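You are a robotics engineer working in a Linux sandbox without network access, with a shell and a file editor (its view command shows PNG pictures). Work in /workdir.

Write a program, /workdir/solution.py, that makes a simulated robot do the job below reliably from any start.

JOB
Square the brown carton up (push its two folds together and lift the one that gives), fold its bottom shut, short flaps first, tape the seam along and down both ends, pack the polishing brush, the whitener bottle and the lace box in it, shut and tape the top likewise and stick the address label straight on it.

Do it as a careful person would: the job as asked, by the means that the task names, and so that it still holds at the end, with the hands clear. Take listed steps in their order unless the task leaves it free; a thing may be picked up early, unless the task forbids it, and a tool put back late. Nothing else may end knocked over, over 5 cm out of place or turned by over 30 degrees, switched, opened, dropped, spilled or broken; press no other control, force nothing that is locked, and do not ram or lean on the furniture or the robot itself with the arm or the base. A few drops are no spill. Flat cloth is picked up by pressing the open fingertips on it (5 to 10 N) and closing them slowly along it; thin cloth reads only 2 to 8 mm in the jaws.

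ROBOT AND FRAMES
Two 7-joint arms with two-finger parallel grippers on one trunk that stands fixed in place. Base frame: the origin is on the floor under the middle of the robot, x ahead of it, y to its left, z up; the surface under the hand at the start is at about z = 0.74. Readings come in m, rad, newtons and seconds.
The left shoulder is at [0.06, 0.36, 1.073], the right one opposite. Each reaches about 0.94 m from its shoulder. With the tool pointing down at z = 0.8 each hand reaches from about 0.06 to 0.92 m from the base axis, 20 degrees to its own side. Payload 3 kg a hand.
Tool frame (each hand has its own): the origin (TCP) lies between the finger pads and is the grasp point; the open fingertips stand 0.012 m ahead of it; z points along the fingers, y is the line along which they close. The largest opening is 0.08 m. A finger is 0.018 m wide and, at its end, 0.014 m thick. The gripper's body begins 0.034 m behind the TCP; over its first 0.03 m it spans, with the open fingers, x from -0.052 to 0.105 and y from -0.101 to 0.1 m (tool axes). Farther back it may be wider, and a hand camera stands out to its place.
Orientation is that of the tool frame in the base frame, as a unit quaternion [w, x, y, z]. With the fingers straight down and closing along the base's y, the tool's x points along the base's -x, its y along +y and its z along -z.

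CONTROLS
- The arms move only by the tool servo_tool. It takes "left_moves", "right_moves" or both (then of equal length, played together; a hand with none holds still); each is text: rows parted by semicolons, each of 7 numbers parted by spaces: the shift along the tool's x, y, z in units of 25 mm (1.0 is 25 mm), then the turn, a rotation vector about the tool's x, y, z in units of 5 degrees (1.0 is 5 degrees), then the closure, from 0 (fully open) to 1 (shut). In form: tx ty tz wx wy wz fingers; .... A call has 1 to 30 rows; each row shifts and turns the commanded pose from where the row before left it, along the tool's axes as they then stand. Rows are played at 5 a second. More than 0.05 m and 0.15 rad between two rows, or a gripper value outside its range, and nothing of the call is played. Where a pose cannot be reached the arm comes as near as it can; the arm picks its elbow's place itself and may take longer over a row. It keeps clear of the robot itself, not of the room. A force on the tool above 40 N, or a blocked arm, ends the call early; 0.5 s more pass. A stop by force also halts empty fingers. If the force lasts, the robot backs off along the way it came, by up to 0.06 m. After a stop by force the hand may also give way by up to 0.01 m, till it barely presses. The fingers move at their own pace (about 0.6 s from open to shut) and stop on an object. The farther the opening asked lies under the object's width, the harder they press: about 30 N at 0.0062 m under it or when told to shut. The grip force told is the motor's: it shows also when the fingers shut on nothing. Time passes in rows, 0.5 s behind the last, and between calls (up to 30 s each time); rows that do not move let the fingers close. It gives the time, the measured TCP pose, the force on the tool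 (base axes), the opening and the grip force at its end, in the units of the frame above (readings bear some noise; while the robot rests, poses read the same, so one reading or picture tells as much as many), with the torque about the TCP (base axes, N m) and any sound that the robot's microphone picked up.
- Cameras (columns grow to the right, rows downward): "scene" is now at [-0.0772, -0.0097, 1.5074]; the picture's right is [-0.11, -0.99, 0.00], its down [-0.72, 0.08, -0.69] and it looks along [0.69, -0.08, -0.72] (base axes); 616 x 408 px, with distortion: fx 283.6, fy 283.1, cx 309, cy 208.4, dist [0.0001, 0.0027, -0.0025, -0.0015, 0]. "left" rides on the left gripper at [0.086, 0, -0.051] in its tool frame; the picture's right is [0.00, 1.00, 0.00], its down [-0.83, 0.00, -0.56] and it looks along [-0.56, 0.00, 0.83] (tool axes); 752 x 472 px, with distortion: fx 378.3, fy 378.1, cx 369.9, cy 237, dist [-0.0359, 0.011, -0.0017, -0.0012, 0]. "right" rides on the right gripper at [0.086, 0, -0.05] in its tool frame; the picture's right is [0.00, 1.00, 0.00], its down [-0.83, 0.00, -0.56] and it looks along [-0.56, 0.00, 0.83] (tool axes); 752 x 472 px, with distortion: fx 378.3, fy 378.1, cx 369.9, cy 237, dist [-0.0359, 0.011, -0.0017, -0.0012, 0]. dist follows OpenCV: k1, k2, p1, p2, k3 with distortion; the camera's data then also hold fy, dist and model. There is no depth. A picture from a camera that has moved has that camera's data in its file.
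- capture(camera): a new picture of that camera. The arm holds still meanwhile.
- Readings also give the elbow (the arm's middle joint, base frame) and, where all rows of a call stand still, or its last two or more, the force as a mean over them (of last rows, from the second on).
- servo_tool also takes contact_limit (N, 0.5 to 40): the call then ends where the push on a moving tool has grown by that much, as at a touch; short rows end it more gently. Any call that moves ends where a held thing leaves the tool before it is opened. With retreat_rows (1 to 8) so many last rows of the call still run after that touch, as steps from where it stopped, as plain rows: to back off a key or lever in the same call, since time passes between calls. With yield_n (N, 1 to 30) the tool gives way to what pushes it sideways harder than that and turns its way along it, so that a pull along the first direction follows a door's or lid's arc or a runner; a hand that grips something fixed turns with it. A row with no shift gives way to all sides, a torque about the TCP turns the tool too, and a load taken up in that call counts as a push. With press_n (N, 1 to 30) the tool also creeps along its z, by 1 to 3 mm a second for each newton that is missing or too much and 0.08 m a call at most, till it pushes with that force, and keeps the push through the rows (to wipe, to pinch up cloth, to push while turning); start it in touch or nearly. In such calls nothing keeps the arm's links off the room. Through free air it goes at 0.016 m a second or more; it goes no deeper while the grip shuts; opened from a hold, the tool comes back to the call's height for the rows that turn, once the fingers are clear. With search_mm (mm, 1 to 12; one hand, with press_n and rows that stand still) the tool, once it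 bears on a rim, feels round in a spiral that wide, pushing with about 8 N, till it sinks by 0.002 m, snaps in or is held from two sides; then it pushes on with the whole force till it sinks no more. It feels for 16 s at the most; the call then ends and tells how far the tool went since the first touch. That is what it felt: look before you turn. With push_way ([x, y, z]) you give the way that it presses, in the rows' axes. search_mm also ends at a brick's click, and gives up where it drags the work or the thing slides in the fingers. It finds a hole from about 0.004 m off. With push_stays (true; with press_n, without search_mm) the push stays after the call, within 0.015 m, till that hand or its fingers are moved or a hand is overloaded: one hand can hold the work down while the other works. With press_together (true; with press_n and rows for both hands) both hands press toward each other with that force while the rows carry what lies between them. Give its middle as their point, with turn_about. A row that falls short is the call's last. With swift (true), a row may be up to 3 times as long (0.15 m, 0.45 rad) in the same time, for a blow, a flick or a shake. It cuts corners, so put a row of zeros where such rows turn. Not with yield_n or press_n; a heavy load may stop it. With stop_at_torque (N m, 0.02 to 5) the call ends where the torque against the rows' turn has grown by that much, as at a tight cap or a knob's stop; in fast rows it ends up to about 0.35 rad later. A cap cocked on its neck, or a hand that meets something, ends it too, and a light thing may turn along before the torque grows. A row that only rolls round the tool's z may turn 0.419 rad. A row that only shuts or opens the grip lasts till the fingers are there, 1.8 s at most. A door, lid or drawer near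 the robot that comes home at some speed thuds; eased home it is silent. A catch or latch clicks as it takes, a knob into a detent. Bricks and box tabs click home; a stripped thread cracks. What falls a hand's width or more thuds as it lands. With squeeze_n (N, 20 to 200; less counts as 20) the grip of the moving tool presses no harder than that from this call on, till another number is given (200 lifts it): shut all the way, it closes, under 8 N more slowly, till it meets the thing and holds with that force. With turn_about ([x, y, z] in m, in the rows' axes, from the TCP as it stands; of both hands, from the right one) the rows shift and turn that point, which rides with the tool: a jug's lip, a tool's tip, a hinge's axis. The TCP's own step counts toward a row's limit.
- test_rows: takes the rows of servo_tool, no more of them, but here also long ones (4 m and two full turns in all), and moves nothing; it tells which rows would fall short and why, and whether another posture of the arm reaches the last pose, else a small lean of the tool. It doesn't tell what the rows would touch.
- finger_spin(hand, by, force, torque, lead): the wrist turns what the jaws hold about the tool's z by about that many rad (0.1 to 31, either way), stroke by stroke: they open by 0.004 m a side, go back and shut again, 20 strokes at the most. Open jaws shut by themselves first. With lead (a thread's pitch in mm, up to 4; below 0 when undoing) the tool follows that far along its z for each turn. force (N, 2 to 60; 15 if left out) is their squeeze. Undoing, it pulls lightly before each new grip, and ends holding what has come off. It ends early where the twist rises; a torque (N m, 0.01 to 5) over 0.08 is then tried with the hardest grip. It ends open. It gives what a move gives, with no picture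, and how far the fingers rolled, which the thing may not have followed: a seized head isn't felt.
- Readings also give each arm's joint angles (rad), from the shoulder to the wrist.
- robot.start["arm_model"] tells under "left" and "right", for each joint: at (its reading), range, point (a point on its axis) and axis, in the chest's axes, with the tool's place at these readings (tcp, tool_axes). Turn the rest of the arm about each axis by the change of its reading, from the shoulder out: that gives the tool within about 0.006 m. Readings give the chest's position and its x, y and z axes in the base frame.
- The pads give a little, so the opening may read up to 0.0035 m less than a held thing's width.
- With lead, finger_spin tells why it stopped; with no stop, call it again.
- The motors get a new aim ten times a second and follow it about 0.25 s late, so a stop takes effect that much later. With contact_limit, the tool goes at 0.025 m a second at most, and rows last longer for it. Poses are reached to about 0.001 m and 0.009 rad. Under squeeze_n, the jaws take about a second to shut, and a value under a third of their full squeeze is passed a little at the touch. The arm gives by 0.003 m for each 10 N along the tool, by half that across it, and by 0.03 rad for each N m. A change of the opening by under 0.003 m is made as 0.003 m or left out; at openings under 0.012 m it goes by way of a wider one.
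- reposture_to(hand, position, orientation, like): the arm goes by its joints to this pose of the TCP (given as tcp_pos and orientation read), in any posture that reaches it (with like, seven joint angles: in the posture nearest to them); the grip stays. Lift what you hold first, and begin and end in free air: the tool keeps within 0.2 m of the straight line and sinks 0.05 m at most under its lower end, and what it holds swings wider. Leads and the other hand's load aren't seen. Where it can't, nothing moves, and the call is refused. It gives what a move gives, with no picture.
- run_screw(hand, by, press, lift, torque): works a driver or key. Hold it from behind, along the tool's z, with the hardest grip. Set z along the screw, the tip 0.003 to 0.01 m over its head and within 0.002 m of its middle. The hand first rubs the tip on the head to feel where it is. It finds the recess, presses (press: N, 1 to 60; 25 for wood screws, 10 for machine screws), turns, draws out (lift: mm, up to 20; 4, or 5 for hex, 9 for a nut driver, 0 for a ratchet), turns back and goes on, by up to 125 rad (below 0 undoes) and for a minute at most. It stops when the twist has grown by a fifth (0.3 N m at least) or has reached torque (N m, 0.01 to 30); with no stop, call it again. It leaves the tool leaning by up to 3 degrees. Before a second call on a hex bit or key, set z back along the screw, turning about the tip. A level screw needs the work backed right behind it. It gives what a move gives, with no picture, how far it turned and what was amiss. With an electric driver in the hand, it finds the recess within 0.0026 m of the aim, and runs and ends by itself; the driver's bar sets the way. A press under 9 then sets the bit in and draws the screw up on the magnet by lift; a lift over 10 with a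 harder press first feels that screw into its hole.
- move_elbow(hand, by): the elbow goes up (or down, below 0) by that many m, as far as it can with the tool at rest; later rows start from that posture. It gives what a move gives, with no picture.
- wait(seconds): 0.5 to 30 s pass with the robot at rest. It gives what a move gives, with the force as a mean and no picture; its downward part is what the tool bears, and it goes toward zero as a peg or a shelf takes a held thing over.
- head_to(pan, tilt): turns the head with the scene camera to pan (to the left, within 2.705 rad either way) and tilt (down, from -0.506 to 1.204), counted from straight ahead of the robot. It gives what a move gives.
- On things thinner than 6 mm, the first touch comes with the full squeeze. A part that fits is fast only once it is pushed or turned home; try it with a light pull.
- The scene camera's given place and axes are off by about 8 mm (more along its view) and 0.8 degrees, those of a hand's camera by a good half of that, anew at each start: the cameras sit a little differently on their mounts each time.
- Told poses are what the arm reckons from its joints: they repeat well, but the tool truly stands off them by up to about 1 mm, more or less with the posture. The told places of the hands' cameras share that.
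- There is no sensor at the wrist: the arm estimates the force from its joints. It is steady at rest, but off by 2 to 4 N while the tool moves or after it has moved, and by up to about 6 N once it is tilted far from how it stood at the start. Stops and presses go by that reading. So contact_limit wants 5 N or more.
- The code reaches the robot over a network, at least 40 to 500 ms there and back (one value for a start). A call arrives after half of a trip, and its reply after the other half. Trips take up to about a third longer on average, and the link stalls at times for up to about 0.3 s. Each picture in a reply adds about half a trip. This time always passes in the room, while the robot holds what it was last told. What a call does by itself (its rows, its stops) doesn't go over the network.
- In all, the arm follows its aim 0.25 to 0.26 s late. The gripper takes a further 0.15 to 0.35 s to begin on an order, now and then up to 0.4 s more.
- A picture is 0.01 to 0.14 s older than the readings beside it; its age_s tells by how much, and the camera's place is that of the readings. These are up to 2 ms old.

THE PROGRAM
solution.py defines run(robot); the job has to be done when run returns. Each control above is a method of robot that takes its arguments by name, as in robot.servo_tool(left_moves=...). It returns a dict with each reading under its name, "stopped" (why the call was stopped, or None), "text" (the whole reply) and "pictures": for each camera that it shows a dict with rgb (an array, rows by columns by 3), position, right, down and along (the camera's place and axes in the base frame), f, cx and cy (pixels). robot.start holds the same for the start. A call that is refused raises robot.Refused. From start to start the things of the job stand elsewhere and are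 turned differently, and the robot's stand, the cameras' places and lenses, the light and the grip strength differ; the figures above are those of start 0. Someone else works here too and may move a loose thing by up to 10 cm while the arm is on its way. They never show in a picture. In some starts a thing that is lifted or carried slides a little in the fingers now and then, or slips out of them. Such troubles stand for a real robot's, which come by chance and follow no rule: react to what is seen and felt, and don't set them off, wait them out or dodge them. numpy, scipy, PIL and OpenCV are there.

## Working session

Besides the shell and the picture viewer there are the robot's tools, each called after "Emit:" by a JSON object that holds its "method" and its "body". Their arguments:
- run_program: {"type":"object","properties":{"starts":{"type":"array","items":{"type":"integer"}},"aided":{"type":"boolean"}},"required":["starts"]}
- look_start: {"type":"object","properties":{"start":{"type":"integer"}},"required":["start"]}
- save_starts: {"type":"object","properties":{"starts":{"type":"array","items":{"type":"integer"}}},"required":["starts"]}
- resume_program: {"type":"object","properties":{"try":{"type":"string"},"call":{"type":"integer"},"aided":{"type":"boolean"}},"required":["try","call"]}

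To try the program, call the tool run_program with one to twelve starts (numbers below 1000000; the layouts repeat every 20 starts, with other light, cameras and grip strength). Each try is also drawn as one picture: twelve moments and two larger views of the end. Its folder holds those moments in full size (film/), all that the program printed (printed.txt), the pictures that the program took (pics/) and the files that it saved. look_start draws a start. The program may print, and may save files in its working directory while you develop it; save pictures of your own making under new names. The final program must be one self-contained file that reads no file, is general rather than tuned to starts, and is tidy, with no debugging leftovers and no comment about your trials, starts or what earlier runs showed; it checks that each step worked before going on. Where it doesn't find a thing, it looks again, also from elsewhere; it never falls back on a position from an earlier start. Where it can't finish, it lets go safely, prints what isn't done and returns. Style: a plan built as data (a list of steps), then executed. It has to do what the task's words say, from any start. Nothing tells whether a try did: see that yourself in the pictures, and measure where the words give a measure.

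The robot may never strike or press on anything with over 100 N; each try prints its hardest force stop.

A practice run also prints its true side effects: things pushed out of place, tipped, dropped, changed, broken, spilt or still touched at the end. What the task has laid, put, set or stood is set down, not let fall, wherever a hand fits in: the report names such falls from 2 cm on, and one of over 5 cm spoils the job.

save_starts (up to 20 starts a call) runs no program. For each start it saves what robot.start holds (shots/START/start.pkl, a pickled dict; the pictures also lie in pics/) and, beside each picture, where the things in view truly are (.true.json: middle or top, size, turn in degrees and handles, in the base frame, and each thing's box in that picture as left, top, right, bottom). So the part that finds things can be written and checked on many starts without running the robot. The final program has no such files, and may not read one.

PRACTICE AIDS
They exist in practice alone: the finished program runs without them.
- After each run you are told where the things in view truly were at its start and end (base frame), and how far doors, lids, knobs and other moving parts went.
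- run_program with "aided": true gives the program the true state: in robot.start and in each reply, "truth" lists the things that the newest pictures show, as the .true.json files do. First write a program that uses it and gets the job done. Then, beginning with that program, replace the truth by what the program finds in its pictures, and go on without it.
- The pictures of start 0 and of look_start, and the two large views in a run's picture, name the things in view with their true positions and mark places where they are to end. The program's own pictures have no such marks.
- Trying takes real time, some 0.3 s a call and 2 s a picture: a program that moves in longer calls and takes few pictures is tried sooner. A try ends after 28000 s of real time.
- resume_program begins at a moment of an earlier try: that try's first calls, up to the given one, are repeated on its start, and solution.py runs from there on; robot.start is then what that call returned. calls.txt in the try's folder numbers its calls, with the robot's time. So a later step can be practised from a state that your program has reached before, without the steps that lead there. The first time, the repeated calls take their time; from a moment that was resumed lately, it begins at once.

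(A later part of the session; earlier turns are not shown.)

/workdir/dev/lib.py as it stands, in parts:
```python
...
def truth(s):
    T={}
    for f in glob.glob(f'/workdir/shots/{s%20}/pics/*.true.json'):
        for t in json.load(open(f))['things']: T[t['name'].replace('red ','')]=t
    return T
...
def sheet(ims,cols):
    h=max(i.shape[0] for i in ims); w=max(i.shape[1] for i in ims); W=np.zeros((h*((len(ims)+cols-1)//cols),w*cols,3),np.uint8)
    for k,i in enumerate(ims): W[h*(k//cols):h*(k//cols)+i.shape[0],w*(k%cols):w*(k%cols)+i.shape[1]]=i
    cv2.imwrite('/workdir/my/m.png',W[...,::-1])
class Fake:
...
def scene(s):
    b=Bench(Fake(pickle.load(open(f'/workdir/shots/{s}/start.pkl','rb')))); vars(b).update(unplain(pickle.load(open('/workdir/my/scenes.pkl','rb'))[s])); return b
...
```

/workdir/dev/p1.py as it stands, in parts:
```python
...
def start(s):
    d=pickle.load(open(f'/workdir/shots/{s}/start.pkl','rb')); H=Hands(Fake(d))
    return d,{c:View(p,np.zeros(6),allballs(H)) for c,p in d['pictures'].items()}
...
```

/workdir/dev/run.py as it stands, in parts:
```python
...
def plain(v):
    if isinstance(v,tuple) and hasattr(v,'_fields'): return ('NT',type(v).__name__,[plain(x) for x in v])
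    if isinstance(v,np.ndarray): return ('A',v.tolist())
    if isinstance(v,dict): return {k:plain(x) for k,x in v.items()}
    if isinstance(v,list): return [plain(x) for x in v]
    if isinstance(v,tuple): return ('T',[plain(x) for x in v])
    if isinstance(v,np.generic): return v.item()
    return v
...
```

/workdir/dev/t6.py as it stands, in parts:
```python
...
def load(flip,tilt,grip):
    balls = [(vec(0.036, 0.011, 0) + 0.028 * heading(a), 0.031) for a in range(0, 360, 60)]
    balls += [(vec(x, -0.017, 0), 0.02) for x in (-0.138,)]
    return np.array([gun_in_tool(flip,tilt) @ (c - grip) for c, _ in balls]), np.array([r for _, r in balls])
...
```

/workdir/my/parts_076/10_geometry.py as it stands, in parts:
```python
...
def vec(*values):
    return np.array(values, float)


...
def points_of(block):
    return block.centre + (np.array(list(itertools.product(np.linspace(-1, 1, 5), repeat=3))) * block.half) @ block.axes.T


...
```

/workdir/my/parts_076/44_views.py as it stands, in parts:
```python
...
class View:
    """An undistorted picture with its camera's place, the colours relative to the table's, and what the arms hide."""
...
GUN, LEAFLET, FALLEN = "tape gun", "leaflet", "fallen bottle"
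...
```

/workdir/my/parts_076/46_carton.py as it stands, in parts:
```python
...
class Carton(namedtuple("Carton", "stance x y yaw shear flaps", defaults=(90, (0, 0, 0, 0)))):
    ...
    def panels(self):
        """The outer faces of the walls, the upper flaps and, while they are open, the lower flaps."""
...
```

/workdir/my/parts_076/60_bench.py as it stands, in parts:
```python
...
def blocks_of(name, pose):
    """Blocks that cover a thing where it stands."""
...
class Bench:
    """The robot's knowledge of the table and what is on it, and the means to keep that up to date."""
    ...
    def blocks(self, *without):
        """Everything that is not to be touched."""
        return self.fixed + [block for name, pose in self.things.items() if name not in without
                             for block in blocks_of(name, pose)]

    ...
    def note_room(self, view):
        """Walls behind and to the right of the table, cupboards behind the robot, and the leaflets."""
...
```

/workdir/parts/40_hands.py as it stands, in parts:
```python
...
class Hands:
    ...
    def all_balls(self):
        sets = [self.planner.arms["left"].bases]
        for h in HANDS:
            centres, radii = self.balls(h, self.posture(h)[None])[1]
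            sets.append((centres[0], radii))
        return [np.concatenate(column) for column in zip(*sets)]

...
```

```bash
cd /workdir && cat parts/74_shut* parts/76_pack* parts/78_label* parts/80_plan*
```

```text
def folding_plan(bench, carton, ways, each):
    return bench.choose(for_both(ways, carton), [carton.body()], each=each // 3, close=[carton.block()])


def fold_short_flaps(bench):
    hands, carton = bench.hands, bench.carton
    if max(carton.flaps[::2]) > FOLDED:
        return
    tracks = bench.begin(folding_plan(bench, carton, short_flap_ways, THOROUGH))
    bench.expect(*(carton._replace(flaps=(carton.flaps[0], a, carton.flaps[2], b)) for a in (98, 78) for b in (98, 78)))
    hands.play(tracks, 1, 2, step=0.025)
    hands.play(tracks, 2, 7, step=0.01)
    hands.play(tracks, 7, 9, step=0.004)
    hands.wait(8)
    if max(hands.pose(hand).p[2] - hands.aim[hand].p[2] for hand in HANDS) > 0.005:
        raise Trouble("something is in the way of a short flap")
    hands.play(tracks, 9, step=0.025)
    if min(bench.locate().flaps[1::2]) < 80:
        raise Trouble("the short flaps do not stay down")


def fold_long_flaps(bench):
    hands, carton = bench.hands, bench.carton
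    if min(carton.flaps[::2]) > FOLDED:
        return
    tracks = bench.begin(folding_plan(bench, carton, long_flap_ways, THOROUGH))
    bench.expect(*(carton._replace(flaps=(angle, 90, angle, 90)) for angle in (48, 38, 58, 25)))
    hands.play(tracks, 1, 3, step=0.02)
    hands.play(tracks, 3, 8, step=0.008)
    hands.wait(5)
    hands.play(tracks, 8, step=0.02)
    if min(bench.locate().flaps[::2]) <= FOLDED:
        raise Trouble("the long flaps do not stay folded")


def tape_plan(bench, carton, each, to_beat=0):
    """The merit, the gun's way, and the other hand's ways to hold the carton ahead of the gun and behind it."""
    shut, blocks = carton._replace(flaps=SHUT), bench.blocks(GUN)
    pickings = bench.pickings(GUN, "right", carton)
    guns = [choice for grip in GRIPS[GUN] if any(picking.way.note is grip for picking in pickings)
            for choice in bench.planner.rate("right", tape_ways(shut, grip), blocks, [shut.block()], load_of(GUN, grip), each)]
    holds, best = {}, (to_beat, None)
    for gun in varied(sorted(guns, key=lambda choice: -choice.merit), 8):
        way, (centres, radii) = gun.way.side, gun.balls
        rated = [(gun.merit, gun)]
        for phase, ways in ((slice(HANDOVER + 1), holding_ways), (slice(RESUME, None), steadying_ways)):
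            if min(merit for merit, _ in rated) > best[0]:
                if (way, ways) not in holds:
                    holds[way, ways] = bench.planner.rate("left", ways(shut, way), blocks, [shut.block()], each=each // 8 + 1)
                rated.append(beside(holds[way, ways], centres[phase], radii))
        merits, choices = zip(*rated)
        if min(merits) > best[0]:
            best = min(merits), choices
    return best if best[1] else (0, None)


def shutting_merit(bench, carton, to_beat, each=20):
    merit = tape_plan(bench, carton, each, to_beat)[0]
    for ways in (short_flap_ways, long_flap_ways):
        if merit > to_beat and min(carton.flaps[::2]) <= FOLDED:
            merit = min(merit, folding_plan(bench, carton, ways, each)[0])
    return merit


def work_places(bench):
    """Free places for the standing carton, those first that mostly suit both arms: ahead and aslant."""
    places = [bench.carton._replace(x=bench.edge + x, y=y, yaw=bench.carton.yaw + wrap(yaw - bench.carton.yaw, 180), shear=90)
              for x in np.arange(0.11, 0.32, 0.03) for y in np.arange(-0.36, 0.05, 0.04) for yaw in range(0, 180, 10)]
    places.sort(key=lambda c: math.hypot(c.x - 0.5, c.y + 0.18) + 0.003 * abs(wrap(c.yaw - 25, 180)))
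    return (c for c in places if c.overhang(bench.edge) < 0.01 and c.room(bench.blocks()) > 0.02)


def carrying_plan(bench, place, each):
    """The carton is drawn by its short flaps while they stand, by one alone once it cannot shear, else by two corners."""
    carton = bench.carton
    steps = 2 + round(math.dist(carton[1:3], place[1:3]) / 0.06 + abs(place.yaw - carton.yaw) / 20)
    path = [carton, *glide(carton, place, steps)]
    if min(c.room(bench.blocks()) for c in path[1:]) < 0.012:
        return 0, None
    if max(carton.flaps) > 15:
        return bench.choose(for_both(caging_ways, path), each=each)
    ways = for_both(pinching_ways, path)
    if carton.stance == UPRIGHT:
        return bench.choose_either(ways["left"], bulk=[carton.body()], each=each)
    return bench.choose(ways, bulk=[carton.body()], each=each)


def make_room(merit_of, wanted, bench):
    """Brings the standing carton to where the arms can do the coming work on it."""
    def rate(place, to_beat):
        merit = merit_of(bench, place, to_beat)
        return min(merit, 2 * carrying_plan(bench, place, 4)[0]) if merit > to_beat else 0

    for enough in (wanted, 0.3, 0.2, 0.1):
        here = merit_of(bench, bench.carton, 0, THOROUGH)
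        if here > enough:
            return
        merit, place = best_of(work_places(bench), rate)
        if merit > here:
            carry(bench, carrying_plan(bench, place, THOROUGH), place)
        elif here > 0.1:
            return
        elif not give_way(bench):
            break
    raise Trouble("there is no place to work on the carton")


def press_down(bench, choice):
    """The left hand comes down on the carton's top while the right one stays where it is."""
    hands = bench.hands
    hands.grip({"left": choice.way.poses[0].gap})
    hover, near, *down = bench.take_up((choice.merit, {"left": choice}), busy="right")["left"]
    hands.move("left", near, step=0.02)
    hands.move("left", *down, shifted(down[-1], -0.01 * Z), step=0.005, hold=1)
    if not -0.0085 < hands.pose("left").p[2] - down[-1].p[2] < 0.006:
        raise Trouble("the left hand does not rest on shut flaps")
    return hover


def roll_on_wall(hands, poses, grip, inward):
    """Leads the roller against a wall till the wrist feels the push or the gun gives in the fingers, then along the wall."""
    lever = cross(poses[0].R @ grip.axes.T @ (ROLLER - grip.point), -inward)
    hands.move("right", shifted(poses[0], -0.021 * inward), step=0.004, hold=1)
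    free, gap = hands.torque("right"), hands.gap("right")
    for depth in np.arange(-0.015, 0.013, 0.002):
        hands.move("right", shifted(poses[0], depth * inward), step=0.003, hold=1)
        if (hands.torque("right") - free) @ lever > WALL_PUSH * lever @ lever or hands.gap("right") > gap + 0.0005:
            break
    hands.move("right", *(shifted(pose, depth * inward) for pose in poses[1:]), step=0.005, hold=1)


def tape_seam(bench):
    hands, carton = bench.hands, bench.carton
    if carton.shut and tape_is_whole(bench):
        return
    merit, choices = tape_plan(bench, carton, THOROUGH)
    if not choices:
        raise Trouble("the tape gun cannot be led over the carton")
    gun, ahead, behind = choices
    grip, travel = gun.way.note, gun.way.side * carton.along
    take(bench, "right", GUN, [c for c in bench.pickings(GUN, "right", carton) if c.way.note is grip], FIRM)
    tracks = bench.take_up((merit, {"right": gun}))
    bench.recheck()
    hover = press_down(bench, ahead)
    bench.expect(carton._replace(shear=90, flaps=SHUT))
    hands.play(tracks, 1, 2, step=0.02)
    roll_on_wall(hands, tracks["right"][2:4], grip, travel)
    longer = hands.feel_down("right", tracks["right"][4], 0.016, 0.02) - TOP_GIVE
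    tracks = {"right": [shifted(pose, -longer * pose.R @ grip.axes.T @ X) for pose in tracks["right"]]}
    hands.play(tracks, 4, HANDOVER + 1, step=0.008, swing=0.05)
    hands.move("left", hover, step=0.02)
    hands.park(bench.everything(), busy="right")
    hands.play(tracks, HANDOVER + 1, RESUME + 1, step=0.008, swing=0.05)
    hover = press_down(bench, behind)
    hands.play(tracks, RESUME + 1, -5, step=0.008, swing=0.05)
    roll_on_wall(hands, tracks["right"][-5:-2], grip, -travel)
    hands.play(tracks, -2, step=0.02)
    hands.move("left", hover, step=0.02)
    put_back(bench, "right")
    if not (bench.locate().shut and tape_is_whole(bench)):
        raise Trouble("the tape does not hold the seam")


def tape_is_whole(bench):
    """Looks with a hand's camera whether the tape runs along each half of the seam and down its end."""
    carton = bench.carton
    for way in (1, -1):
        rated = bench.choose_either(inspecting_ways(carton, way), bulk=[carton.block()])
        view = bench.view(*bench.take_up(rated))
        seam = [carton.at(way * along, 0, CARD) for along in np.arange(0, 0.115, 0.01)]
        wall = [carton.at(way * (LENGTH / 2 + CARD), 0, -down) for down in np.arange(0.01, 0.045, 0.008)]
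        points = np.array(seam + wall)
        bare = view.shows(points) & (view.sample(cv2.dilate(view.redness, np.ones((5, 5))), view.project(points)) < 0.22)
        if bare.sum() > 1:
            return False
    return True


def return_gun(bench):
    """Brings the tape gun back to where it lay before it slipped."""
    if GUN in bench.homes and np.linalg.norm((posed(ROLLER, bench.things[GUN]) - posed(ROLLER, bench.homes[GUN]))) > 0.02:
        take(bench, "right", GUN, bench.pickings(GUN, "right", bench.carton), FIRM)
        put_back(bench, "right")


def turning_plan(bench, carton, each):
    """The merit and the choices for rolling the carton over between the hands, where it stands."""
    best = (0, None)
    for wall, hand in itertools.product(range(4), HANDS):
        out = heading(carton.yaw + 90 * wall)
        thick, radius = (WIDTH, 0.17) if wall % 2 else (LENGTH, 0.145)
        swept = upright_block(carton.middle, bearing(out), thick, 2 * radius, 0.99 - radius, 0.99 + radius)
        if out[1] * (1 if hand == "left" else -1) > -0.3 and clearance(points_of(swept), 0.0, bench.blocks()) > 0.005:
            ways = {hand: rolling_ways(carton, out), OTHER[hand]: backing_ways(carton, -out)}
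            best = max(best, bench.choose(ways, bulk=[carton.block(), swept], each=each), key=lambda rated: rated[0])
    return best


def turning_merit(bench, carton, to_beat, each=20):
    return 1 if carton.stance == UPRIGHT else turning_plan(bench, carton, each // 2)[0]


def turn_over(bench):
    hands, carton = bench.hands, bench.carton
    if carton.stance == UPRIGHT:
        return
    tracks = bench.begin(turning_plan(bench, carton, THOROUGH))
    lengthwise = abs((tracks["left"][1].p - tracks["right"][1].p) @ carton.along) > WIDTH
    bench.expect(Carton(UPRIGHT, carton.x, carton.y, carton.yaw + 180 * lengthwise))
    hands.play(tracks, 1, 2, step=0.02)
    hands.play(tracks, 2, 3, step=0.004, hold=2)
    hands.play(tracks, 3, 5, step=0.015, hold=1)
    hands.play(tracks, 5, 11, swing=0.11)
    hands.play(tracks, 11, 12, step=0.02)
    hands.play(tracks, 12, 13, step=0.004, hold=1)
    hands.play(tracks, 13, 14, step=0.005)
    hands.play(tracks, 14, step=0.02)
    if bench.locate().stance != UPRIGHT:
        raise Trouble("the carton was not turned over")


def way_to_free(bench, name, hand, carton):
    """The move after which a hand can pick up a thing that is hemmed in, or None."""
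    return way_aside(bench, name, carton, lambda by: all(bench.pickings(name, hand, carton, by - short * unit(by))
                                                         for short in (0, 0.014)))


def stowing_plan(bench, carton, name, each):
    """The merit and the choice of the hand that is best placed to put a thing in. Later things are likely to come free."""
    plans, pose, block = [(0, None)], bench.things[name], carton.block()
    later = any(other in bench.things for other in GOODS[:GOODS.index(name)])
    for hand in HANDS:
        merit, choices = bench.choose({hand: stowing_ways(carton, name)}, each=each, close=[lowered(block, 0.008)])
        if merit and not bench.pickings(name, hand, carton):
            slid = pose + 0.06 * heading(bearing(carton.middle - pose))
            merit = min(merit, 0.91, bench.choose({hand: fetching_ways(slid, GRIPS[name])}, without=bench.things, each=6)[0])
            merit = merit if merit and (later or way_to_free(bench, name, hand, carton)) else 0
        plans.append((merit, choices))
    return max(plans, key=lambda plan: plan[0])


def packing_merit(bench, carton, to_beat, each=20):
    merit = shutting_merit(bench, carton, to_beat, each)
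    for name in GOODS:
        if merit > to_beat and name in bench.things:
            merit = min(merit, stowing_plan(bench, carton, name, each // 2)[0])
    return merit


def pack(name, bench):
    hands = bench.hands
    if name not in bench.things:
        return
    choices = stowing_plan(bench, bench.carton, name, THOROUGH)[1]
    if not choices:
        raise Trouble(f"no hand can bring the {name} into the carton")
    hand, = choices
    for _ in range(3):
        move = not bench.pickings(name, hand, bench.carton) and way_to_free(bench, name, hand, bench.carton)
        if move:
            move()
    take(bench, hand, name, bench.pickings(name, hand, bench.carton), GENTLE)
    tracks = bench.begin((1, choices))
    hands.play(tracks, 1, 5, step=0.008, swing=0.05)
    hands.play(tracks, 5, -3, step=0.003, swing=0.03, contact_limit=12)
    hands.play(tracks, -3, -2, step=0.0015, hold=1, contact_limit=8)
    if hands.gap(hand) < 0.02 or hands.pose(hand).p[2] > tracks[hand][-3].p[2] + 0.012:
        raise Trouble(f"the {name} did not reach the carton's floor")
    hands.grip({hand: tracks[hand][-1].gap}, squeeze_n=FIRM)
    del bench.held[hand]
    hands.load[hand] = NO_LOAD
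    hands.play(tracks, -2, step=0.012)
    bench.locate()


def labelling_plan(bench, carton, each):
    """The merit, the hand, and the side of its camera with which the label can be both peeled off and laid on."""
    pose, best = bench.things[LABEL], (0, None, None)
    for hand, camera in itertools.product(HANDS, (1, -1)):
        merit = bench.choose({hand: peeling_ways(pose, camera)}, [*blocks_of(LABEL, pose), carton.block()], [LABEL], each)[0]
        if merit > best[0]:
            merit = min(merit, bench.choose({hand: laying_ways(carton, camera)}, [carton.block()], each=each)[0])
            best = max(best, (merit, hand, camera), key=lambda plan: plan[0])
    return best


def labelling_merit(bench, carton, to_beat, each=20):
    return labelling_plan(bench, carton, each)[0] if LABEL in bench.things else 1


def peel_label(bench):
    if LABEL not in bench.things:
        return
    hands, pose = bench.hands, bench.things[LABEL]
    _, hand, camera = labelling_plan(bench, bench.carton, THOROUGH)
    if not hand:
        raise Trouble("no hand can bring the label to the carton")
    feeder = blocks_of(LABEL, pose)
    tracks = bench.begin(bench.choose({hand: peeling_ways(pose, camera)}, [*feeder, bench.carton.block()], [LABEL], THOROUGH))
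    hands.play(tracks, 1, 2, step=0.015)
    hands.play(tracks, 2, 4, step=0.005, hold=1)
    hands.play(tracks, 4, 5, hold=5, squeeze_n=FIRM)
    if not 0.0001 < hands.gap(hand) < 0.002:
        raise Trouble(f"the {hand} hand missed the label's tab")
    hands.play(tracks, 5, 6, step=0.005)
    hands.play(tracks, 6, step=0.012, hold=1)
    if hands.gap(hand) < 0.0001:
        raise Trouble("the label slipped from the fingers")
    del bench.things[LABEL]
    bench.fixed += feeder
    bench.held[hand], hands.load[hand] = (LABEL, camera, pose), LABEL_LOAD


def lay_label(bench):
    hands = bench.hands
    for hand, (_, camera, _) in list(bench.held.items()):
        tracks = bench.begin(bench.choose({hand: laying_ways(bench.carton, camera)}, [bench.carton.block()], each=THOROUGH))
        hands.play(tracks, 1, 2, step=0.008)
        hands.play(tracks, 2, 6, step=0.004, hold=2)
        hands.play(tracks, 6, 7, hold=3)
        del bench.held[hand]
        hands.load[hand] = NO_LOAD
        hands.play(tracks, 7, 8, step=0.004, hold=2)
        hands.play(tracks, 8, step=0.015)
    label_on_top(bench)


def label_on_top(bench):
    """The pose of the label where it lies flat on the carton."""
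    carton = bench.locate()
    view = bench.view()
    top = shape_of(view, [view.project(carton.ring(0.01, CARD))])
    up = RIM[carton.stance] + CARD - TABLE
    kind = Kind([prism(0, 0, LABEL_LENGTH, 0.076, up, up + 0.0005)], white, (carton.yaw,))
    for seen in sightings(view, kind, top & (view.arm_depth > 2)):
        if seen.match > 0.78:
            return seen.pose
    raise Trouble("the label does not lie flat on the carton")


def press_label(bench):
    hands, pose = bench.hands, label_on_top(bench)
    rated = bench.choose_either(dabbing_ways(bench.carton, pose), bulk=[bench.carton.block()], each=THOROUGH)
    (hand, poses), = bench.begin(rated).items()
    height = hands.feel_down(hand, poses[1], 0.008, 0.012)
    dabs = [shifted(dab, (height + up) * Z) for dab in poses[1:-1] for up in (0.008, -0.006, -0.006, -0.006, 0.008)]
    hands.move(hand, *dabs[1:], step=0.005)
    hands.move(hand, poses[-1], step=0.02)
    if abs(wrap(label_on_top(bench)[2] - bench.carton.yaw, 180)) > 6:
        print("The label sits askew.")


# ---------------------------------------------------------------- the plan

ROOMY, WORKABLE, TRIES = 0.8, 0.2, 7

PLAN = [
    ("find the things", [survey]),
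    ("square the carton up", [slide_clear, open_carton, stand_up, true_up]),
    ("fold the bottom shut", [partial(need, GUN), partial(make_room, shutting_merit, ROOMY), fold_short_flaps, fold_long_flaps]),
    ("tape the bottom", [partial(need, GUN), partial(make_room, shutting_merit, WORKABLE), tape_seam]),
    ("turn the carton over", [partial(make_room, turning_merit, ROOMY), turn_over]),
    ("pack the lace box", [partial(need, BOX), partial(make_room, packing_merit, ROOMY), partial(pack, BOX)]),
    ("pack the polishing brush", [partial(need, BRUSH), partial(make_room, packing_merit, WORKABLE), partial(pack, BRUSH)]),
    ("pack the whitener bottle", [partial(need, BOTTLE), partial(make_room, packing_merit, WORKABLE), partial(pack, BOTTLE)]),
    ("fold the top shut", [partial(make_room, shutting_merit, WORKABLE), fold_short_flaps, fold_long_flaps]),
    ("tape the top", [partial(need, GUN), partial(make_room, shutting_merit, WORKABLE), tape_seam]),
    ("lay the label on", [partial(need, LABEL), partial(make_room, labelling_merit, 2 * WORKABLE), peel_label, lay_label]),
    ("press the label down", [press_label]),
    ("put the tape gun back", [partial(need, GUN), return_gun]),
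]


def let_go(bench):
    """After a mishap: draws the hands back, sets down what they hold and looks at everything anew."""
    hands = bench.hands
    stopped_at = {hand: hands.pose(hand).p for hand in HANDS}
    hands.back_out(bench.held)
    hands.wait(1)
    bench.rated = {}
    for hand, (name, _, pose) in list(bench.held.items()):
        if hands.gap(hand) < (0.0001 if name == LABEL else 0.01):
            print(f"The {name} has slipped out of the {hand} hand.")
            del bench.held[hand]
            bench.lost[name], hands.load[hand] = stopped_at[hand], NO_LOAD
            if name == GUN:
                bench.homes.setdefault(name, pose)
        elif name != LABEL:
            put_back(bench, hand)
    if bench.carton:
        bench.locate()
        for name in list(bench.lost):
            find_again(bench, name)
    for _ in range(3):
        if FALLEN in bench.things:
            stand_bottle_up(bench)


def carry_out(bench, text, acts):
    """Does one step of the plan, letting go and beginning it again after a mishap. Tells whether it is done."""
    bench.planner.shunned = {h: [] for h in HANDS}
    for attempt in range(TRIES + 1):
        try:
            if attempt:
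                let_go(bench)
            if attempt < TRIES:
                for act in acts:
                    bench.hands.trail = []
                    act(bench)
                return True
        except (Trouble, bench.robot.Refused) as trouble:
            print(f"Trouble while trying to {text}: {trouble}")
    return False


def run(robot):
    bench = Bench(robot)
    for done, (text, acts) in enumerate(PLAN):
        if not carry_out(bench, text, acts):
            print("Not done: " + "; ".join(text for text, _ in PLAN[done:]))
            return
    print("The carton is packed, taped and labelled.")
```

```bash
cd /workdir && cat dev/dry.py dev/bg.sh dev/run.py mk.py; cat dev/sub.py
```

```text
# dry.py layouts... : the whole plan with kinematics only
exec(open('/workdir/dev/lib.py').read())
import os,io,contextlib
class Refused(Exception): pass
def dry(s,first=1,last=12,b=None):
    b=b or scene(s); H=b.hands; b.robot.Refused=Refused; b.robot.log=open(os.devnull,'w'); out=[]
    Q={h:H.parkings(h)[0] for h in HANDS}
    def fk(h): _,_,p,R=b.planner.arms[h].forward(Q[h][None]); return Pose(p[0],R[0],H.aim[h].gap)
    H.pose=fk; H.posture=lambda h:Q[h]; H.wait=lambda t:None; H.force=lambda h:np.zeros(3)
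    for h in HANDS: H.aim[h]=fk(h)._replace(gap=OPEN)
    def gap(h):
        if H.aim[h].gap>0: return H.aim[h].gap
        if h in b.held: return 0.0003 if b.held[h][0]==LABEL else b.held[h][1].width
        p=H.aim[h].p
        for n,t in b.things.items():
            if n==LABEL:
                if math.dist(p[:2],t[:2])<0.06 and p[2]<1.01 and abs(H.aim[h].R[2,2])<0.8: return 0.0003
            elif math.dist(p[:2],t[:2])<(0.06 if n==GUN else 0.02) and p[2]<0.82: return GRIPS[n][0].width
        return 0.003
    H.gap=gap
    def follow(tracks,step=0.04,swing=0.13,hold=0,**o):
        for goals in zip(*tracks.values()):
            legs={h:(H.aim[h],g,Rotation.from_matrix(H.aim[h].R.T@g.R).as_rotvec()) for h,g in zip(tracks,goals)}
            n=max(math.ceil(max(np.linalg.norm(g.p-a.p)/0.03,np.linalg.norm(w)/0.13,0.5)) for a,g,w in legs.values())
            for k in np.arange(1,n+1)/n:
                H.trail.append(dict(H.aim))
                for h,(a,g,w) in legs.items():
                    P=Pose(a.p+(g.p-a.p)*k,a.R@Rotation.from_rotvec(w*k).as_matrix(),g.gap)
                    q,miss=b.planner.arms[h].solve(Q[h][None],P.p[None],P.R[None],4)
                    if miss[0]>0.003: H.fail({h:Q[h]},h+' out of reach')
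                    Q[h]=q[0]; H.aim[h]=P
                room=min(H.rooms(h,Q[h][None],Q[OTHER[h]],[]).min() for h in HANDS)
                if room<-0.015: H.fail({h:Q[h] for h in tracks},'meets the robot %.3f'%room)
        return False
    def swing(h,end,pose=None): Q[h]=end; H.aim[h]=(pose or fk(h))._replace(gap=H.aim[h].gap); return True
    H.follow=follow; H.swing=swing; H.feel_down=lambda h,pose,a,bl:(follow({h:[pose]}),0.006*(abs(pose.R[2,2])<0.8))[1]
    def locate(): H.park(b.everything()); b.maybe=[b.carton]; return b.carton
    b.locate=locate; b.recheck=lambda:None; b.view=lambda c='scene':None
    b.sight=lambda v,n,near=None,seen=0:Sighting(b.things[n].copy(),None,None,1,1)
    tu=b.take_up
    def take_up(rated,busy=None): out.append('%.1f'%rated[0]); return tu(rated,busy)
    b.take_up=take_up
    g=globals()
    def check_tape(bench):
        for way in (1,-1): bench.take_up(bench.choose_either(inspecting_ways(bench.carton,way),bulk=[bench.carton.block()]))
    def press_down(bench,choice):
        H.grip({'left':choice.way.poses[0].gap}); hover,*down=bench.take_up((choice.merit,{'left':choice}),busy='right')['left']; H.move('left',*down); return hover
    g.setdefault('_slide_free',slide_aside); H.rehearse=lambda t:None; H.torque=lambda h:np.zeros(3)
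    def slide(bench,rated):
        P=next(iter(rated[1].values())).way.poses; g['_slide_free'](bench,rated); name=min((n for n in GOODS if n in b.things),key=lambda n:math.dist(b.things[n][:2],P[1].p[:2]))
        b.things[name]=b.things[name]+(P[2].p-P[1].p)*(1,1,0); out.append('slid')
    g.update(check_tape=check_tape,press_down=press_down,slide_aside=slide,label_on_top=lambda bench:vec(*bench.locate().at(0,-0.041,0)[:2],bench.carton.yaw))
    t00=time.process_time(); ok=True
    for k,(text,acts) in list(enumerate(PLAN))[first:last]:
        def wrapd(act):
            def f(b):
                c=b.carton; t0=time.process_time(); act(b); name=getattr(act,'__name__',None) or act.func.__name__
                if name in('make_room','slide_clear') and c is not b.carton: out.append('@(%.2f %.2f %.0f)'%(b.carton.x,b.carton.y,wrap(b.carton.yaw,180)))
                if time.process_time()-t0>15: out.append('%ds'%(time.process_time()-t0))
            return f
        out.append('|%d'%k); buf=io.StringIO()
        with contextlib.redirect_stdout(buf): ok=carry_out(b,text,[wrapd(a) for a in acts])
        if buf.getvalue(): out.append(str([l.split(': ',1)[-1][:44] for l in buf.getvalue().strip().split('\n')][:3]))
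        if not ok: break
        pickle.dump(plain({a:v for a,v in vars(b).items() if a in('mounts','table','fixed','carton','maybe','things','held','homes')}),open(f'/workdir/my/dry{s}_{k+1}.pkl','wb'))
    # the weakest merit of each step only
    line=[];low=None
    for w in out:
        if w[0].isdigit() and w[-1]!='s': low=min(low or 9,float(w))
        else:
            if w[0]=='|' and low is not None: line.append('%.1f'%low); low=None
            line.append(w)
    print(s,'OK' if ok else 'FAIL','%ds'%(time.process_time()-t00),' '.join(line).replace('| ','|'),low,flush=True)
def dried(s,k):
    b=scene(s); vars(b).update(unplain(pickle.load(open(f'/workdir/my/dry{s}_{k}.pkl','rb')))); return b
if __name__=='__main__':
    for s in sys.argv[1:]:
        s,_,k=s.partition(':')
        dry(int(s),int(k),b=dried(int(s),int(k))) if k else dry(int(s))
#!/bin/bash
# bg.sh script args... : two at a time, output in my/bg.txt
export OMP_NUM_THREADS=1 OPENBLAS_NUM_THREADS=1; f=$1; shift; : > /workdir/my/bg.txt
printf '%s\n' ${@:-$(seq 0 19)} | xargs -P2 -I{} sh -c "timeout 900 python3 $f {} >> /workdir/my/bg.txt 2>&1 || echo {} TIMEOUT/CRASH >> /workdir/my/bg.txt"; sort -s -n -k1,1 /workdir/my/bg.txt


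# ---- development harness
import pickle,base64,time,traceback,json
np.set_printoptions(precision=3,suppress=True,linewidth=200)
class Proxy:
    def __init__(s,r): s.r=r; s.start=r.start; s.Refused=r.Refused; s.T={}; s.q={}; s.log=open('log.txt','w'); s.ql=open('joints.txt','w'); s.t=r.start.get('time_s',0)
    def __getattr__(s,n):
        f=getattr(s.r,n)
        def g(**k):
            try: o=f(**k)
            except s.Refused as e: print('REFUSED',n,{a:np.round(b,3) if isinstance(b,list) else b for a,b in k.items()},'from',s.q.get(k.get('hand')),e,file=s.log,flush=True); raise
            s.q={h:o.get(h+'_joint angles',s.q.get(h)) for h in HANDS}
            if 'like' in k and np.abs(np.array(k['like'])-s.q[k['hand']]).max()>0.05: print('OTHER POSTURE',np.round(k['like'],2),s.q[k['hand']],file=s.log)
            s.t=o.get('time_s',s.t)
            if n!='capture': print(n,s.t,s.q,file=s.ql,flush=True)
            if o.get('truth'): s.T={t['name']:t for t in o['truth']}
            extra=[l for l in o['text'].split('\n') if l and not l.startswith(("left","right","chest","head","time_s","truth","stops so far"))]
            print('%.1f'%s.t,n,{a:(b.count(';')+1 if isinstance(b,str) and 'moves' in a else b) for a,b in k.items() if a not in('position','orientation','like')},*('%s p%s F%s g%.1f/%.0f'%(h[0],o.get(h+'_tcp_pos'),o.get(h+'_contact_force'),1000*o.get(h+'_finger_gap',0),o.get(h+'_grasp_force',0)) for h in HANDS if n!='capture'),str(extra)[:300] if n!='capture' else brief(s.T),file=s.log,flush=True)
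            return o
        return g
def brief(T):
    c=T.get("brown carton",{})
    return '%s %s/%s '%(c.get('centre'),c.get('yaw'),c.get('tilt'))+" ".join("".join(w[0] for w in n.split()[2:]).upper()+"=%.0f"%t["now"] for n,t in T.items() if ("flap" in n and abs(t["now"])>2) or "left wall" in n)
def goods(T): return ' '.join('%s %s/%s/%s'%(n.split()[-1],t.get('centre'),t.get('yaw'),t.get('tilt',0)) for n,t in T.items() if n.split()[-1] in('box','brush','bottle','gun'))
def cs(c): return c and '%s %.4f %.4f yaw %.1f sh %.1f fl %s'%(c.stance,c.x,c.y,c.yaw,c.shear,np.round(c.flaps))
def plain(v):
    if isinstance(v,tuple) and hasattr(v,'_fields'): return ('NT',type(v).__name__,[plain(x) for x in v])
    if isinstance(v,np.ndarray): return ('A',v.tolist())
    if isinstance(v,dict): return {k:plain(x) for k,x in v.items()}
    if isinstance(v,list): return [plain(x) for x in v]
    if isinstance(v,tuple): return ('T',[plain(x) for x in v])
    if isinstance(v,np.generic): return v.item()
    return v
def unplain(v):
    if isinstance(v,tuple): return globals()[v[1]](*map(unplain,v[2])) if v[0]=='NT' else np.array(v[1]) if v[0]=='A' else tuple(map(unplain,v[1]))
    if isinstance(v,dict): return {k:unplain(x) for k,x in v.items()}
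    if isinstance(v,list): return [unplain(x) for x in v]
    return v
def save(b,k):
    st={a:v for a,v in vars(b).items() if a not in('robot','hands','planner','rated','found_again')}
    open('state%02d.txt'%k,'w').write(repr(dict(t=b.robot.t,bench=plain(st),aim=plain(b.hands.aim),load=plain(b.hands.load),model=b.robot.start['arm_model'])))
def restore(robot,S):
    robot.start['arm_model']=S['model']
    if 'left_tcp_pos' not in robot.start or 'chest position' not in robot.start: robot.start.update(robot.wait(seconds=0.5))
    b=Bench(robot); vars(b).update(unplain(S["bench"])); b.hands.aim=unplain(S['aim'])
    b.hands.load={h:(np.array(l[0]).reshape(-1,3),np.array(l[1])) for h,l in unplain(S['load']).items()}
    return b
_View=View.__init__
def _view(self,picture,mount,balls,n=[0]):
    _View(self,picture,mount,balls); n[0]+=1
    pickle.dump(({k:(cv2.imencode('.png',v)[1] if k=='rgb' else v) for k,v in picture.items()},mount.copy(),balls),open('view%03d.pkl'%n[0],'wb'))
View.__init__=_view
def name_of(act): return act.__name__ if hasattr(act,'__name__') else act.func.__name__
def run(robot):
    robot=Proxy(robot)
    b=restore(robot,STATE) if STATE else Bench(robot)
    def logged(k,act):
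        def g(b):
            t0,c0=time.time(),time.process_time()
            print('##',k,name_of(act),file=robot.log,flush=True)
            try: act(b)
            except Exception as e:
                msg=('FAILED',k,name_of(act),'t=%.0f'%robot.t,repr(e)[:200],[f'{f.name}:{f.lineno}' for f in traceback.extract_tb(e.__traceback__)][1:6])
                print(*msg); print(*msg,file=robot.log,flush=True); robot.capture(camera='scene'); raise
            finally: print('#=',k,name_of(act),'t=%.0f real %.0f cpu %.0f'%(robot.t,time.time()-t0,time.process_time()-c0),cs(b.carton),'|',brief(robot.T),goods(robot.T) if name_of(act)=='pack' else '',file=robot.log,flush=True)
        return g
    for k,(text,acts) in list(enumerate(PLAN))[FIRST:LAST]:
        acts=[logged(k,a) for a in acts]
        try: ok=carry_out(b,text,acts) if RETRY else ([a(b) for a in acts],True)[1]
        except Exception as e: ok=False; print(repr(e)[:200],[f'{f.name}:{f.lineno}' for f in traceback.extract_tb(e.__traceback__)][-3:])
        if not ok: print('GAVE UP at',k,text); return
        save(b,k+1)
    print('ALL DONE',cs(b.carton),'|',brief(robot.T))
#!/usr/bin/env python3
# mk.py [from RUN] FIRST LAST [retry] [extra.py] : development solution.py
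import sys,glob,re,py_compile,os
os.chdir('/workdir'); a=sys.argv[1:]; state='None'
if a[0]=='from':
    run=glob.glob('runs/%s*'%a[1])[0]; a=a[2:]
    state=open(glob.glob(run+'/**/state%02d.txt'%int(a[0]),recursive=True)[0]).read(); t=eval(state)['t']
    L=[l for l in open(run+'/calls.txt') if re.search(r'(?<![\d.])%s(?!\d)'%re.escape('%.1f'%t),l[:40])]
    print(run,t,[l[:60] for l in L])
src=''.join(open(f).read() for f in sorted(glob.glob('parts/[0-8]*.py')))+open('dev/run.py').read()
src+='\nFIRST,LAST,RETRY=%s,%s,%s\nSTATE=%s\n'%(a[0],a[1],'retry' in a,state)
for x in a[2:]:
    if x.endswith('.py'): src+=open(x).read()
open('solution.py','w').write(src); py_compile.compile('solution.py',doraise=True)
import os; os.chdir('/workdir')
def sub(p,a,b,n=1):
    import glob
    p=glob.glob('parts/%s*'%p)[0] if '/' not in p else p
    s=open(p).read(); assert a in s,(p,a); assert n==0 or s.count(a)==n,(p,s.count(a),a); open(p,'w').write(s.replace(a,b))
```

```bash
cd /workdir && cat dev/lib.py; ls my | head -50
```

```text
import pickle,json,glob,sys,time
exec(''.join(open(f).read() for f in sorted(glob.glob('/workdir/parts/[0-8]*.py'))))
np.set_printoptions(precision=3,suppress=True,linewidth=220)
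_r=open('/workdir/dev/run.py').read()
exec(_r[_r.index('def cs('):_r.index('def save(')])
def truth(s):
    T={}
    for f in glob.glob(f'/workdir/shots/{s%20}/pics/*.true.json'):
        for t in json.load(open(f))['things']: T[t['name'].replace('red ','')]=t
    return T
def loadview(f,mounts=None):
    p,m,b=pickle.load(open(f,'rb')); p['rgb']=cv2.imdecode(p['rgb'],1)
    cam='scene' if p['rgb'].shape[1]<700 else ('left' if np.linalg.norm(b[0][8:8+40]-p['position'],axis=1).min()<0.03 else 'right')
    v=View(p,mounts[cam] if mounts else m,b); v.name=cam
    K=np.array([[p['f'],0,p['cx']],[0,p['fy'],p['cy']],[0,0,1]]); v.rgb=cv2.undistort(p['rgb'],K,np.array(p['dist']))
    return v
def state(run,k): return unplain(eval(open(glob.glob(f'/workdir/runs/{run}*/state%02d.txt'%k)[0]).read())['bench'])
def up(v,z): return cv2.resize(v.rgb,None,fx=z,fy=z,interpolation=cv2.INTER_CUBIC)
def px(q,z): return ((q+.5)*z-.5).round().astype(np.int32)
def draw(v,im,c,z,col=(0,255,0)):
    for q in v.project(edge_pieces(v,c)[0](c)): cv2.line(im,tuple(px(q[0],z)),tuple(px(q[-1],z)),col)
def sheet(ims,cols):
    h=max(i.shape[0] for i in ims); w=max(i.shape[1] for i in ims); W=np.zeros((h*((len(ims)+cols-1)//cols),w*cols,3),np.uint8)
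    for k,i in enumerate(ims): W[h*(k//cols):h*(k//cols)+i.shape[0],w*(k%cols):w*(k%cols)+i.shape[1]]=i
    cv2.imwrite('/workdir/my/m.png',W[...,::-1])
class Fake:
    def __init__(s,d): s.start=d
def scene(s):
    b=Bench(Fake(pickle.load(open(f'/workdir/shots/{s}/start.pkl','rb')))); vars(b).update(unplain(pickle.load(open('/workdir/my/scenes.pkl','rb'))[s])); return b
import re
def runinfo(run,k):
    """bench at state k, list of (time, view file, truth carton line), joints by time"""
    s=int(run.split('start')[1]); b=scene(s%20); st=eval(open(f'/workdir/runs/{run}/state%02d.txt'%k).read()); vars(b).update(unplain(st['bench']))
    b.planner.arms={h:Arm(st['model'][h],np.array([0,0,1.073])) for h in HANDS}
    L=open(f'/workdir/runs/{run}/log.txt').read().split('\n'); caps=[l for i,l in enumerate(L) if re.match(r'[\d.]+ capture',l) and not L[i-1].startswith('FAILED')]
    J={float(l.split()[1]):eval(l.split(' ',2)[2]) for l in open(f'/workdir/runs/{run}/joints.txt') if 'None' not in l}
    return b,[(float(l.split()[0]),f,l) for f,l in zip(sorted(glob.glob(f'/workdir/runs/{run}/view*.pkl'))[::-1],caps[::-1])][::-1],J
def true_carton(l,like):
    m=re.search(r"\} \[(.*?)\] (\S+)/90",l)
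    if not m: return None
    t=np.array(eval(m[1])); ty=float(m[2]); c=min((t[:2]+s*heading(ty+90)[:2]*0.0868 for s in(1,-1)),key=lambda c:math.dist(c,like[1:3]))
    return like._replace(stance=UPRIGHT if t[2]<0.83 else BOTTOM_UP,x=c[0],y=c[1],yaw=like.yaw+wrap(ty-like.yaw,180))
a.txt
b.txt
bg.txt
dry0_10.pkl
dry0_11.pkl
dry0_12.pkl
dry0_2.pkl
dry0_3.pkl
dry0_4.pkl
dry0_5.pkl
dry0_6.pkl
dry0_7.pkl
dry0_8.pkl
dry0_9.pkl
dry10_10.pkl
dry10_11.pkl
dry10_12.pkl
dry10_2.pkl
dry10_3.pkl
dry10_4.pkl
dry10_5.pkl
dry10_6.pkl
dry10_7.pkl
dry10_8.pkl
dry10_9.pkl
dry11_10.pkl
dry11_11.pkl
dry11_12.pkl
dry11_2.pkl
dry11_3.pkl
dry11_4.pkl
dry11_5.pkl
dry11_6.pkl
dry11_7.pkl
dry11_8.pkl
dry11_9.pkl
dry12_10.pkl
dry12_11.pkl
dry12_12.pkl
dry12_2.pkl
dry12_3.pkl
dry12_4.pkl
dry12_5.pkl
dry12_6.pkl
dry12_7.pkl
dry12_8.pkl
dry12_9.pkl
dry13_10.pkl
dry13_11.pkl
dry13_12.pkl
```

```bash
cd /workdir && cat > dev/f50.py <<'E'
exec(open('/workdir/dev/lib.py').read())
S=pickle.load(open('/workdir/my/scenes.pkl','rb'))
for s in range(20):
    b=scene(s); T=truth(s)
    print(s,'edge %.3f'%b.edge,'fixed',len(b.fixed),'leaf',{k:np.round(v,2) for k,v in getattr(b,'leaflets',{}).items()},[ (n,t.get('centre'),t.get('yaw')) for n,t in T.items() if 'leaf' in n or 'instruct' in n or 'sheet' in n])
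E
python3 dev/f50.py; ls -d runs/07[2-6]*
```

```text
0 edge 0.384 fixed 5 leaf {} []
1 edge 0.292 fixed 5 leaf {} []
2 edge 0.236 fixed 5 leaf {} [('leaflet', [0.783, -0.251, 0.873], -96.0)]
3 edge 0.236 fixed 5 leaf {} []
4 edge 0.240 fixed 5 leaf {} [('leaflet', [0.799, -0.15, 0.873], -90.0)]
5 edge 0.288 fixed 4 leaf {} []
6 edge 0.384 fixed 4 leaf {} []
7 edge 0.288 fixed 5 leaf {} [('leaflet', [0.837, -0.228, 0.873], -92.0)]
8 edge 0.240 fixed 5 leaf {} [('leaflet', [0.817, -0.237, 0.873], -89.0)]
9 edge 0.240 fixed 5 leaf {} [('leaflet', [0.757, -0.293, 0.873], -97.0)]
10 edge 0.236 fixed 5 leaf {} []
11 edge 0.388 fixed 5 leaf {} []
12 edge 0.236 fixed 5 leaf {} [('leaflet', [0.759, -0.167, 0.873], -107.0)]
13 edge 0.236 fixed 4 leaf {} []
14 edge 0.388 fixed 5 leaf {} []
15 edge 0.288 fixed 4 leaf {} []
16 edge 0.240 fixed 5 leaf {} [('leaflet', [0.789, -0.265, 0.873], -85.0)]
17 edge 0.288 fixed 5 leaf {} [('leaflet', [0.849, -0.15, 0.873], -90.0)]
18 edge 0.236 fixed 5 leaf {} [('leaflet', [0.751, -0.227, 0.873], -86.0)]
19 edge 0.484 fixed 5 leaf {} []
runs/072_start22
runs/072_start27
runs/072_start36
runs/072_start39
runs/072_start40
runs/072_start43
runs/072_start46
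runs/072_start48
runs/073_start27
runs/074_start27
runs/075_start27
runs/076_start40
runs/076_start61
runs/076_start63
runs/076_start64
runs/076_start66
runs/076_start68
runs/076_start70
runs/076_start71
runs/076_start73
runs/076_start74
runs/076_start75
runs/076_start77
```

```bash
cd /workdir && cat > dev/f50.py <<'E'
# rebuild my/scenes.pkl from the surveys of real runs; draw top views
exec(open('/workdir/dev/lib.py').read())
S=pickle.load(open('/workdir/my/scenes.pkl','rb'))
for s in range(20):
    runs=[r for r in sorted(glob.glob('/workdir/runs/07[6-9]_start*')+glob.glob('/workdir/runs/0[89]*_start*')) if int(r.split('start')[1])%20==s and glob.glob(r+'/state01.txt')]
    if runs:
        st=eval(open(runs[-1]+'/state01.txt').read())['bench']
        S[s]={k:st[k] for k in ('table','fixed','leaflets','carton','maybe','things')}; print(s,runs[-1][-11:],len(st['leaflets']),end='; ')
    else:
        b=scene(s); old=b.fixed
        for d in (s,100+s):
            st=pickle.load(open(f'/workdir/shots/{d}/start.pkl','rb')); bb=Bench(Fake(st)); bb.leaflets=b.leaflets
            bb.note_room(View(st['pictures']['scene'],np.zeros(6),bb.hands.all_balls()))
        b.fixed=old[:3]+[k for p in b.leaflets.values() for k in blocks_of(LEAFLET,p)]+old[-1:]
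        if False in b.leaflets or len(old)==4: S[s].update(plain(dict(fixed=b.fixed,leaflets=b.leaflets)))
        print(s,'shots',{k:np.round(v,2) for k,v in b.leaflets.items()},end='; ')
pickle.dump(S,open('/workdir/my/scenes.pkl','wb'))
E
cp my/scenes.pkl my/scenes_old.pkl; python3 dev/f50.py
cat > dev/top.py <<'E'
def top(b,extra=(),z=420,title=''):
    im=np.full((int(0.9*z),int(1.15*z),3),255,np.uint8)
    P=lambda p:np.stack([(0.5-p[...,1])*z,(1.08-p[...,0])*z],-1).round().astype(np.int32)
    cv2.line(im,tuple(P(vec(b.edge,0.5))),tuple(P(vec(b.edge,-0.7))),(0,0,0))
    for blk in b.blocks(): cv2.polylines(im,[cv2.convexHull(P(points_of(blk)))],True,(0,0,200))
    for n,p in b.things.items(): cv2.putText(im,n.split()[-1][:3],tuple(P(p[:2])),0,0.35,(0,0,0))
    for c,col in ((b.carton,(160,90,20)),*extra): cv2.polylines(im,[cv2.convexHull(P(c.panels().reshape(-1,3)))],True,col)
    cv2.putText(im,title,(4,14),0,0.5,(200,0,0)); return im
E
python3 - <<'E'
exec(open('/workdir/dev/lib.py').read()); exec(open('/workdir/dev/top.py').read())
sheet([top(scene(s),title=str(s)) for s in (3,6,8,9,11,13,14,18,19)],3)
E
```

```text
0 076_start40 2; 1 076_start61 2; 2 shots {True: array([0.69, 0.56, 0.05]), False: array([ 0.7 , -0.24, -6.29])}; 3 076_start63 2; 4 076_start64 2; 5 shots {True: array([0.71, 0.48, 0.67]), False: array([ 0.7 , -0.23, -4.9 ])}; 6 076_start66 2; 7 shots {True: array([0.76, 0.63, 0.85]), False: array([ 0.77, -0.21, -2.83])}; 8 076_start68 2; 9 shots {True: array([0.68, 0.55, 0.46]), False: array([ 0.68, -0.29, -6.63])}; 10 076_start70 2; 11 076_start71 2; 12 shots {False: array([  0.68,  -0.14, -16.41]), True: array([0.69, 0.58, 0.89])}; 13 076_start73 2; 14 076_start74 2; 15 076_start75 2; 16 shots {True: array([0.66, 0.59, 0.74]), False: array([ 0.7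 , -0.27,  5.23])}; 17 076_start77 2; 18 shots {False: array([ 0.66, -0.22,  3.51]), True: array([ 0.68,  0.6 , -0.61])}; 19 shots {False: array([ 0.87, -0.33, -8.1 ]), True: array([ 0.88,  0.49, -0.23])}; 
```

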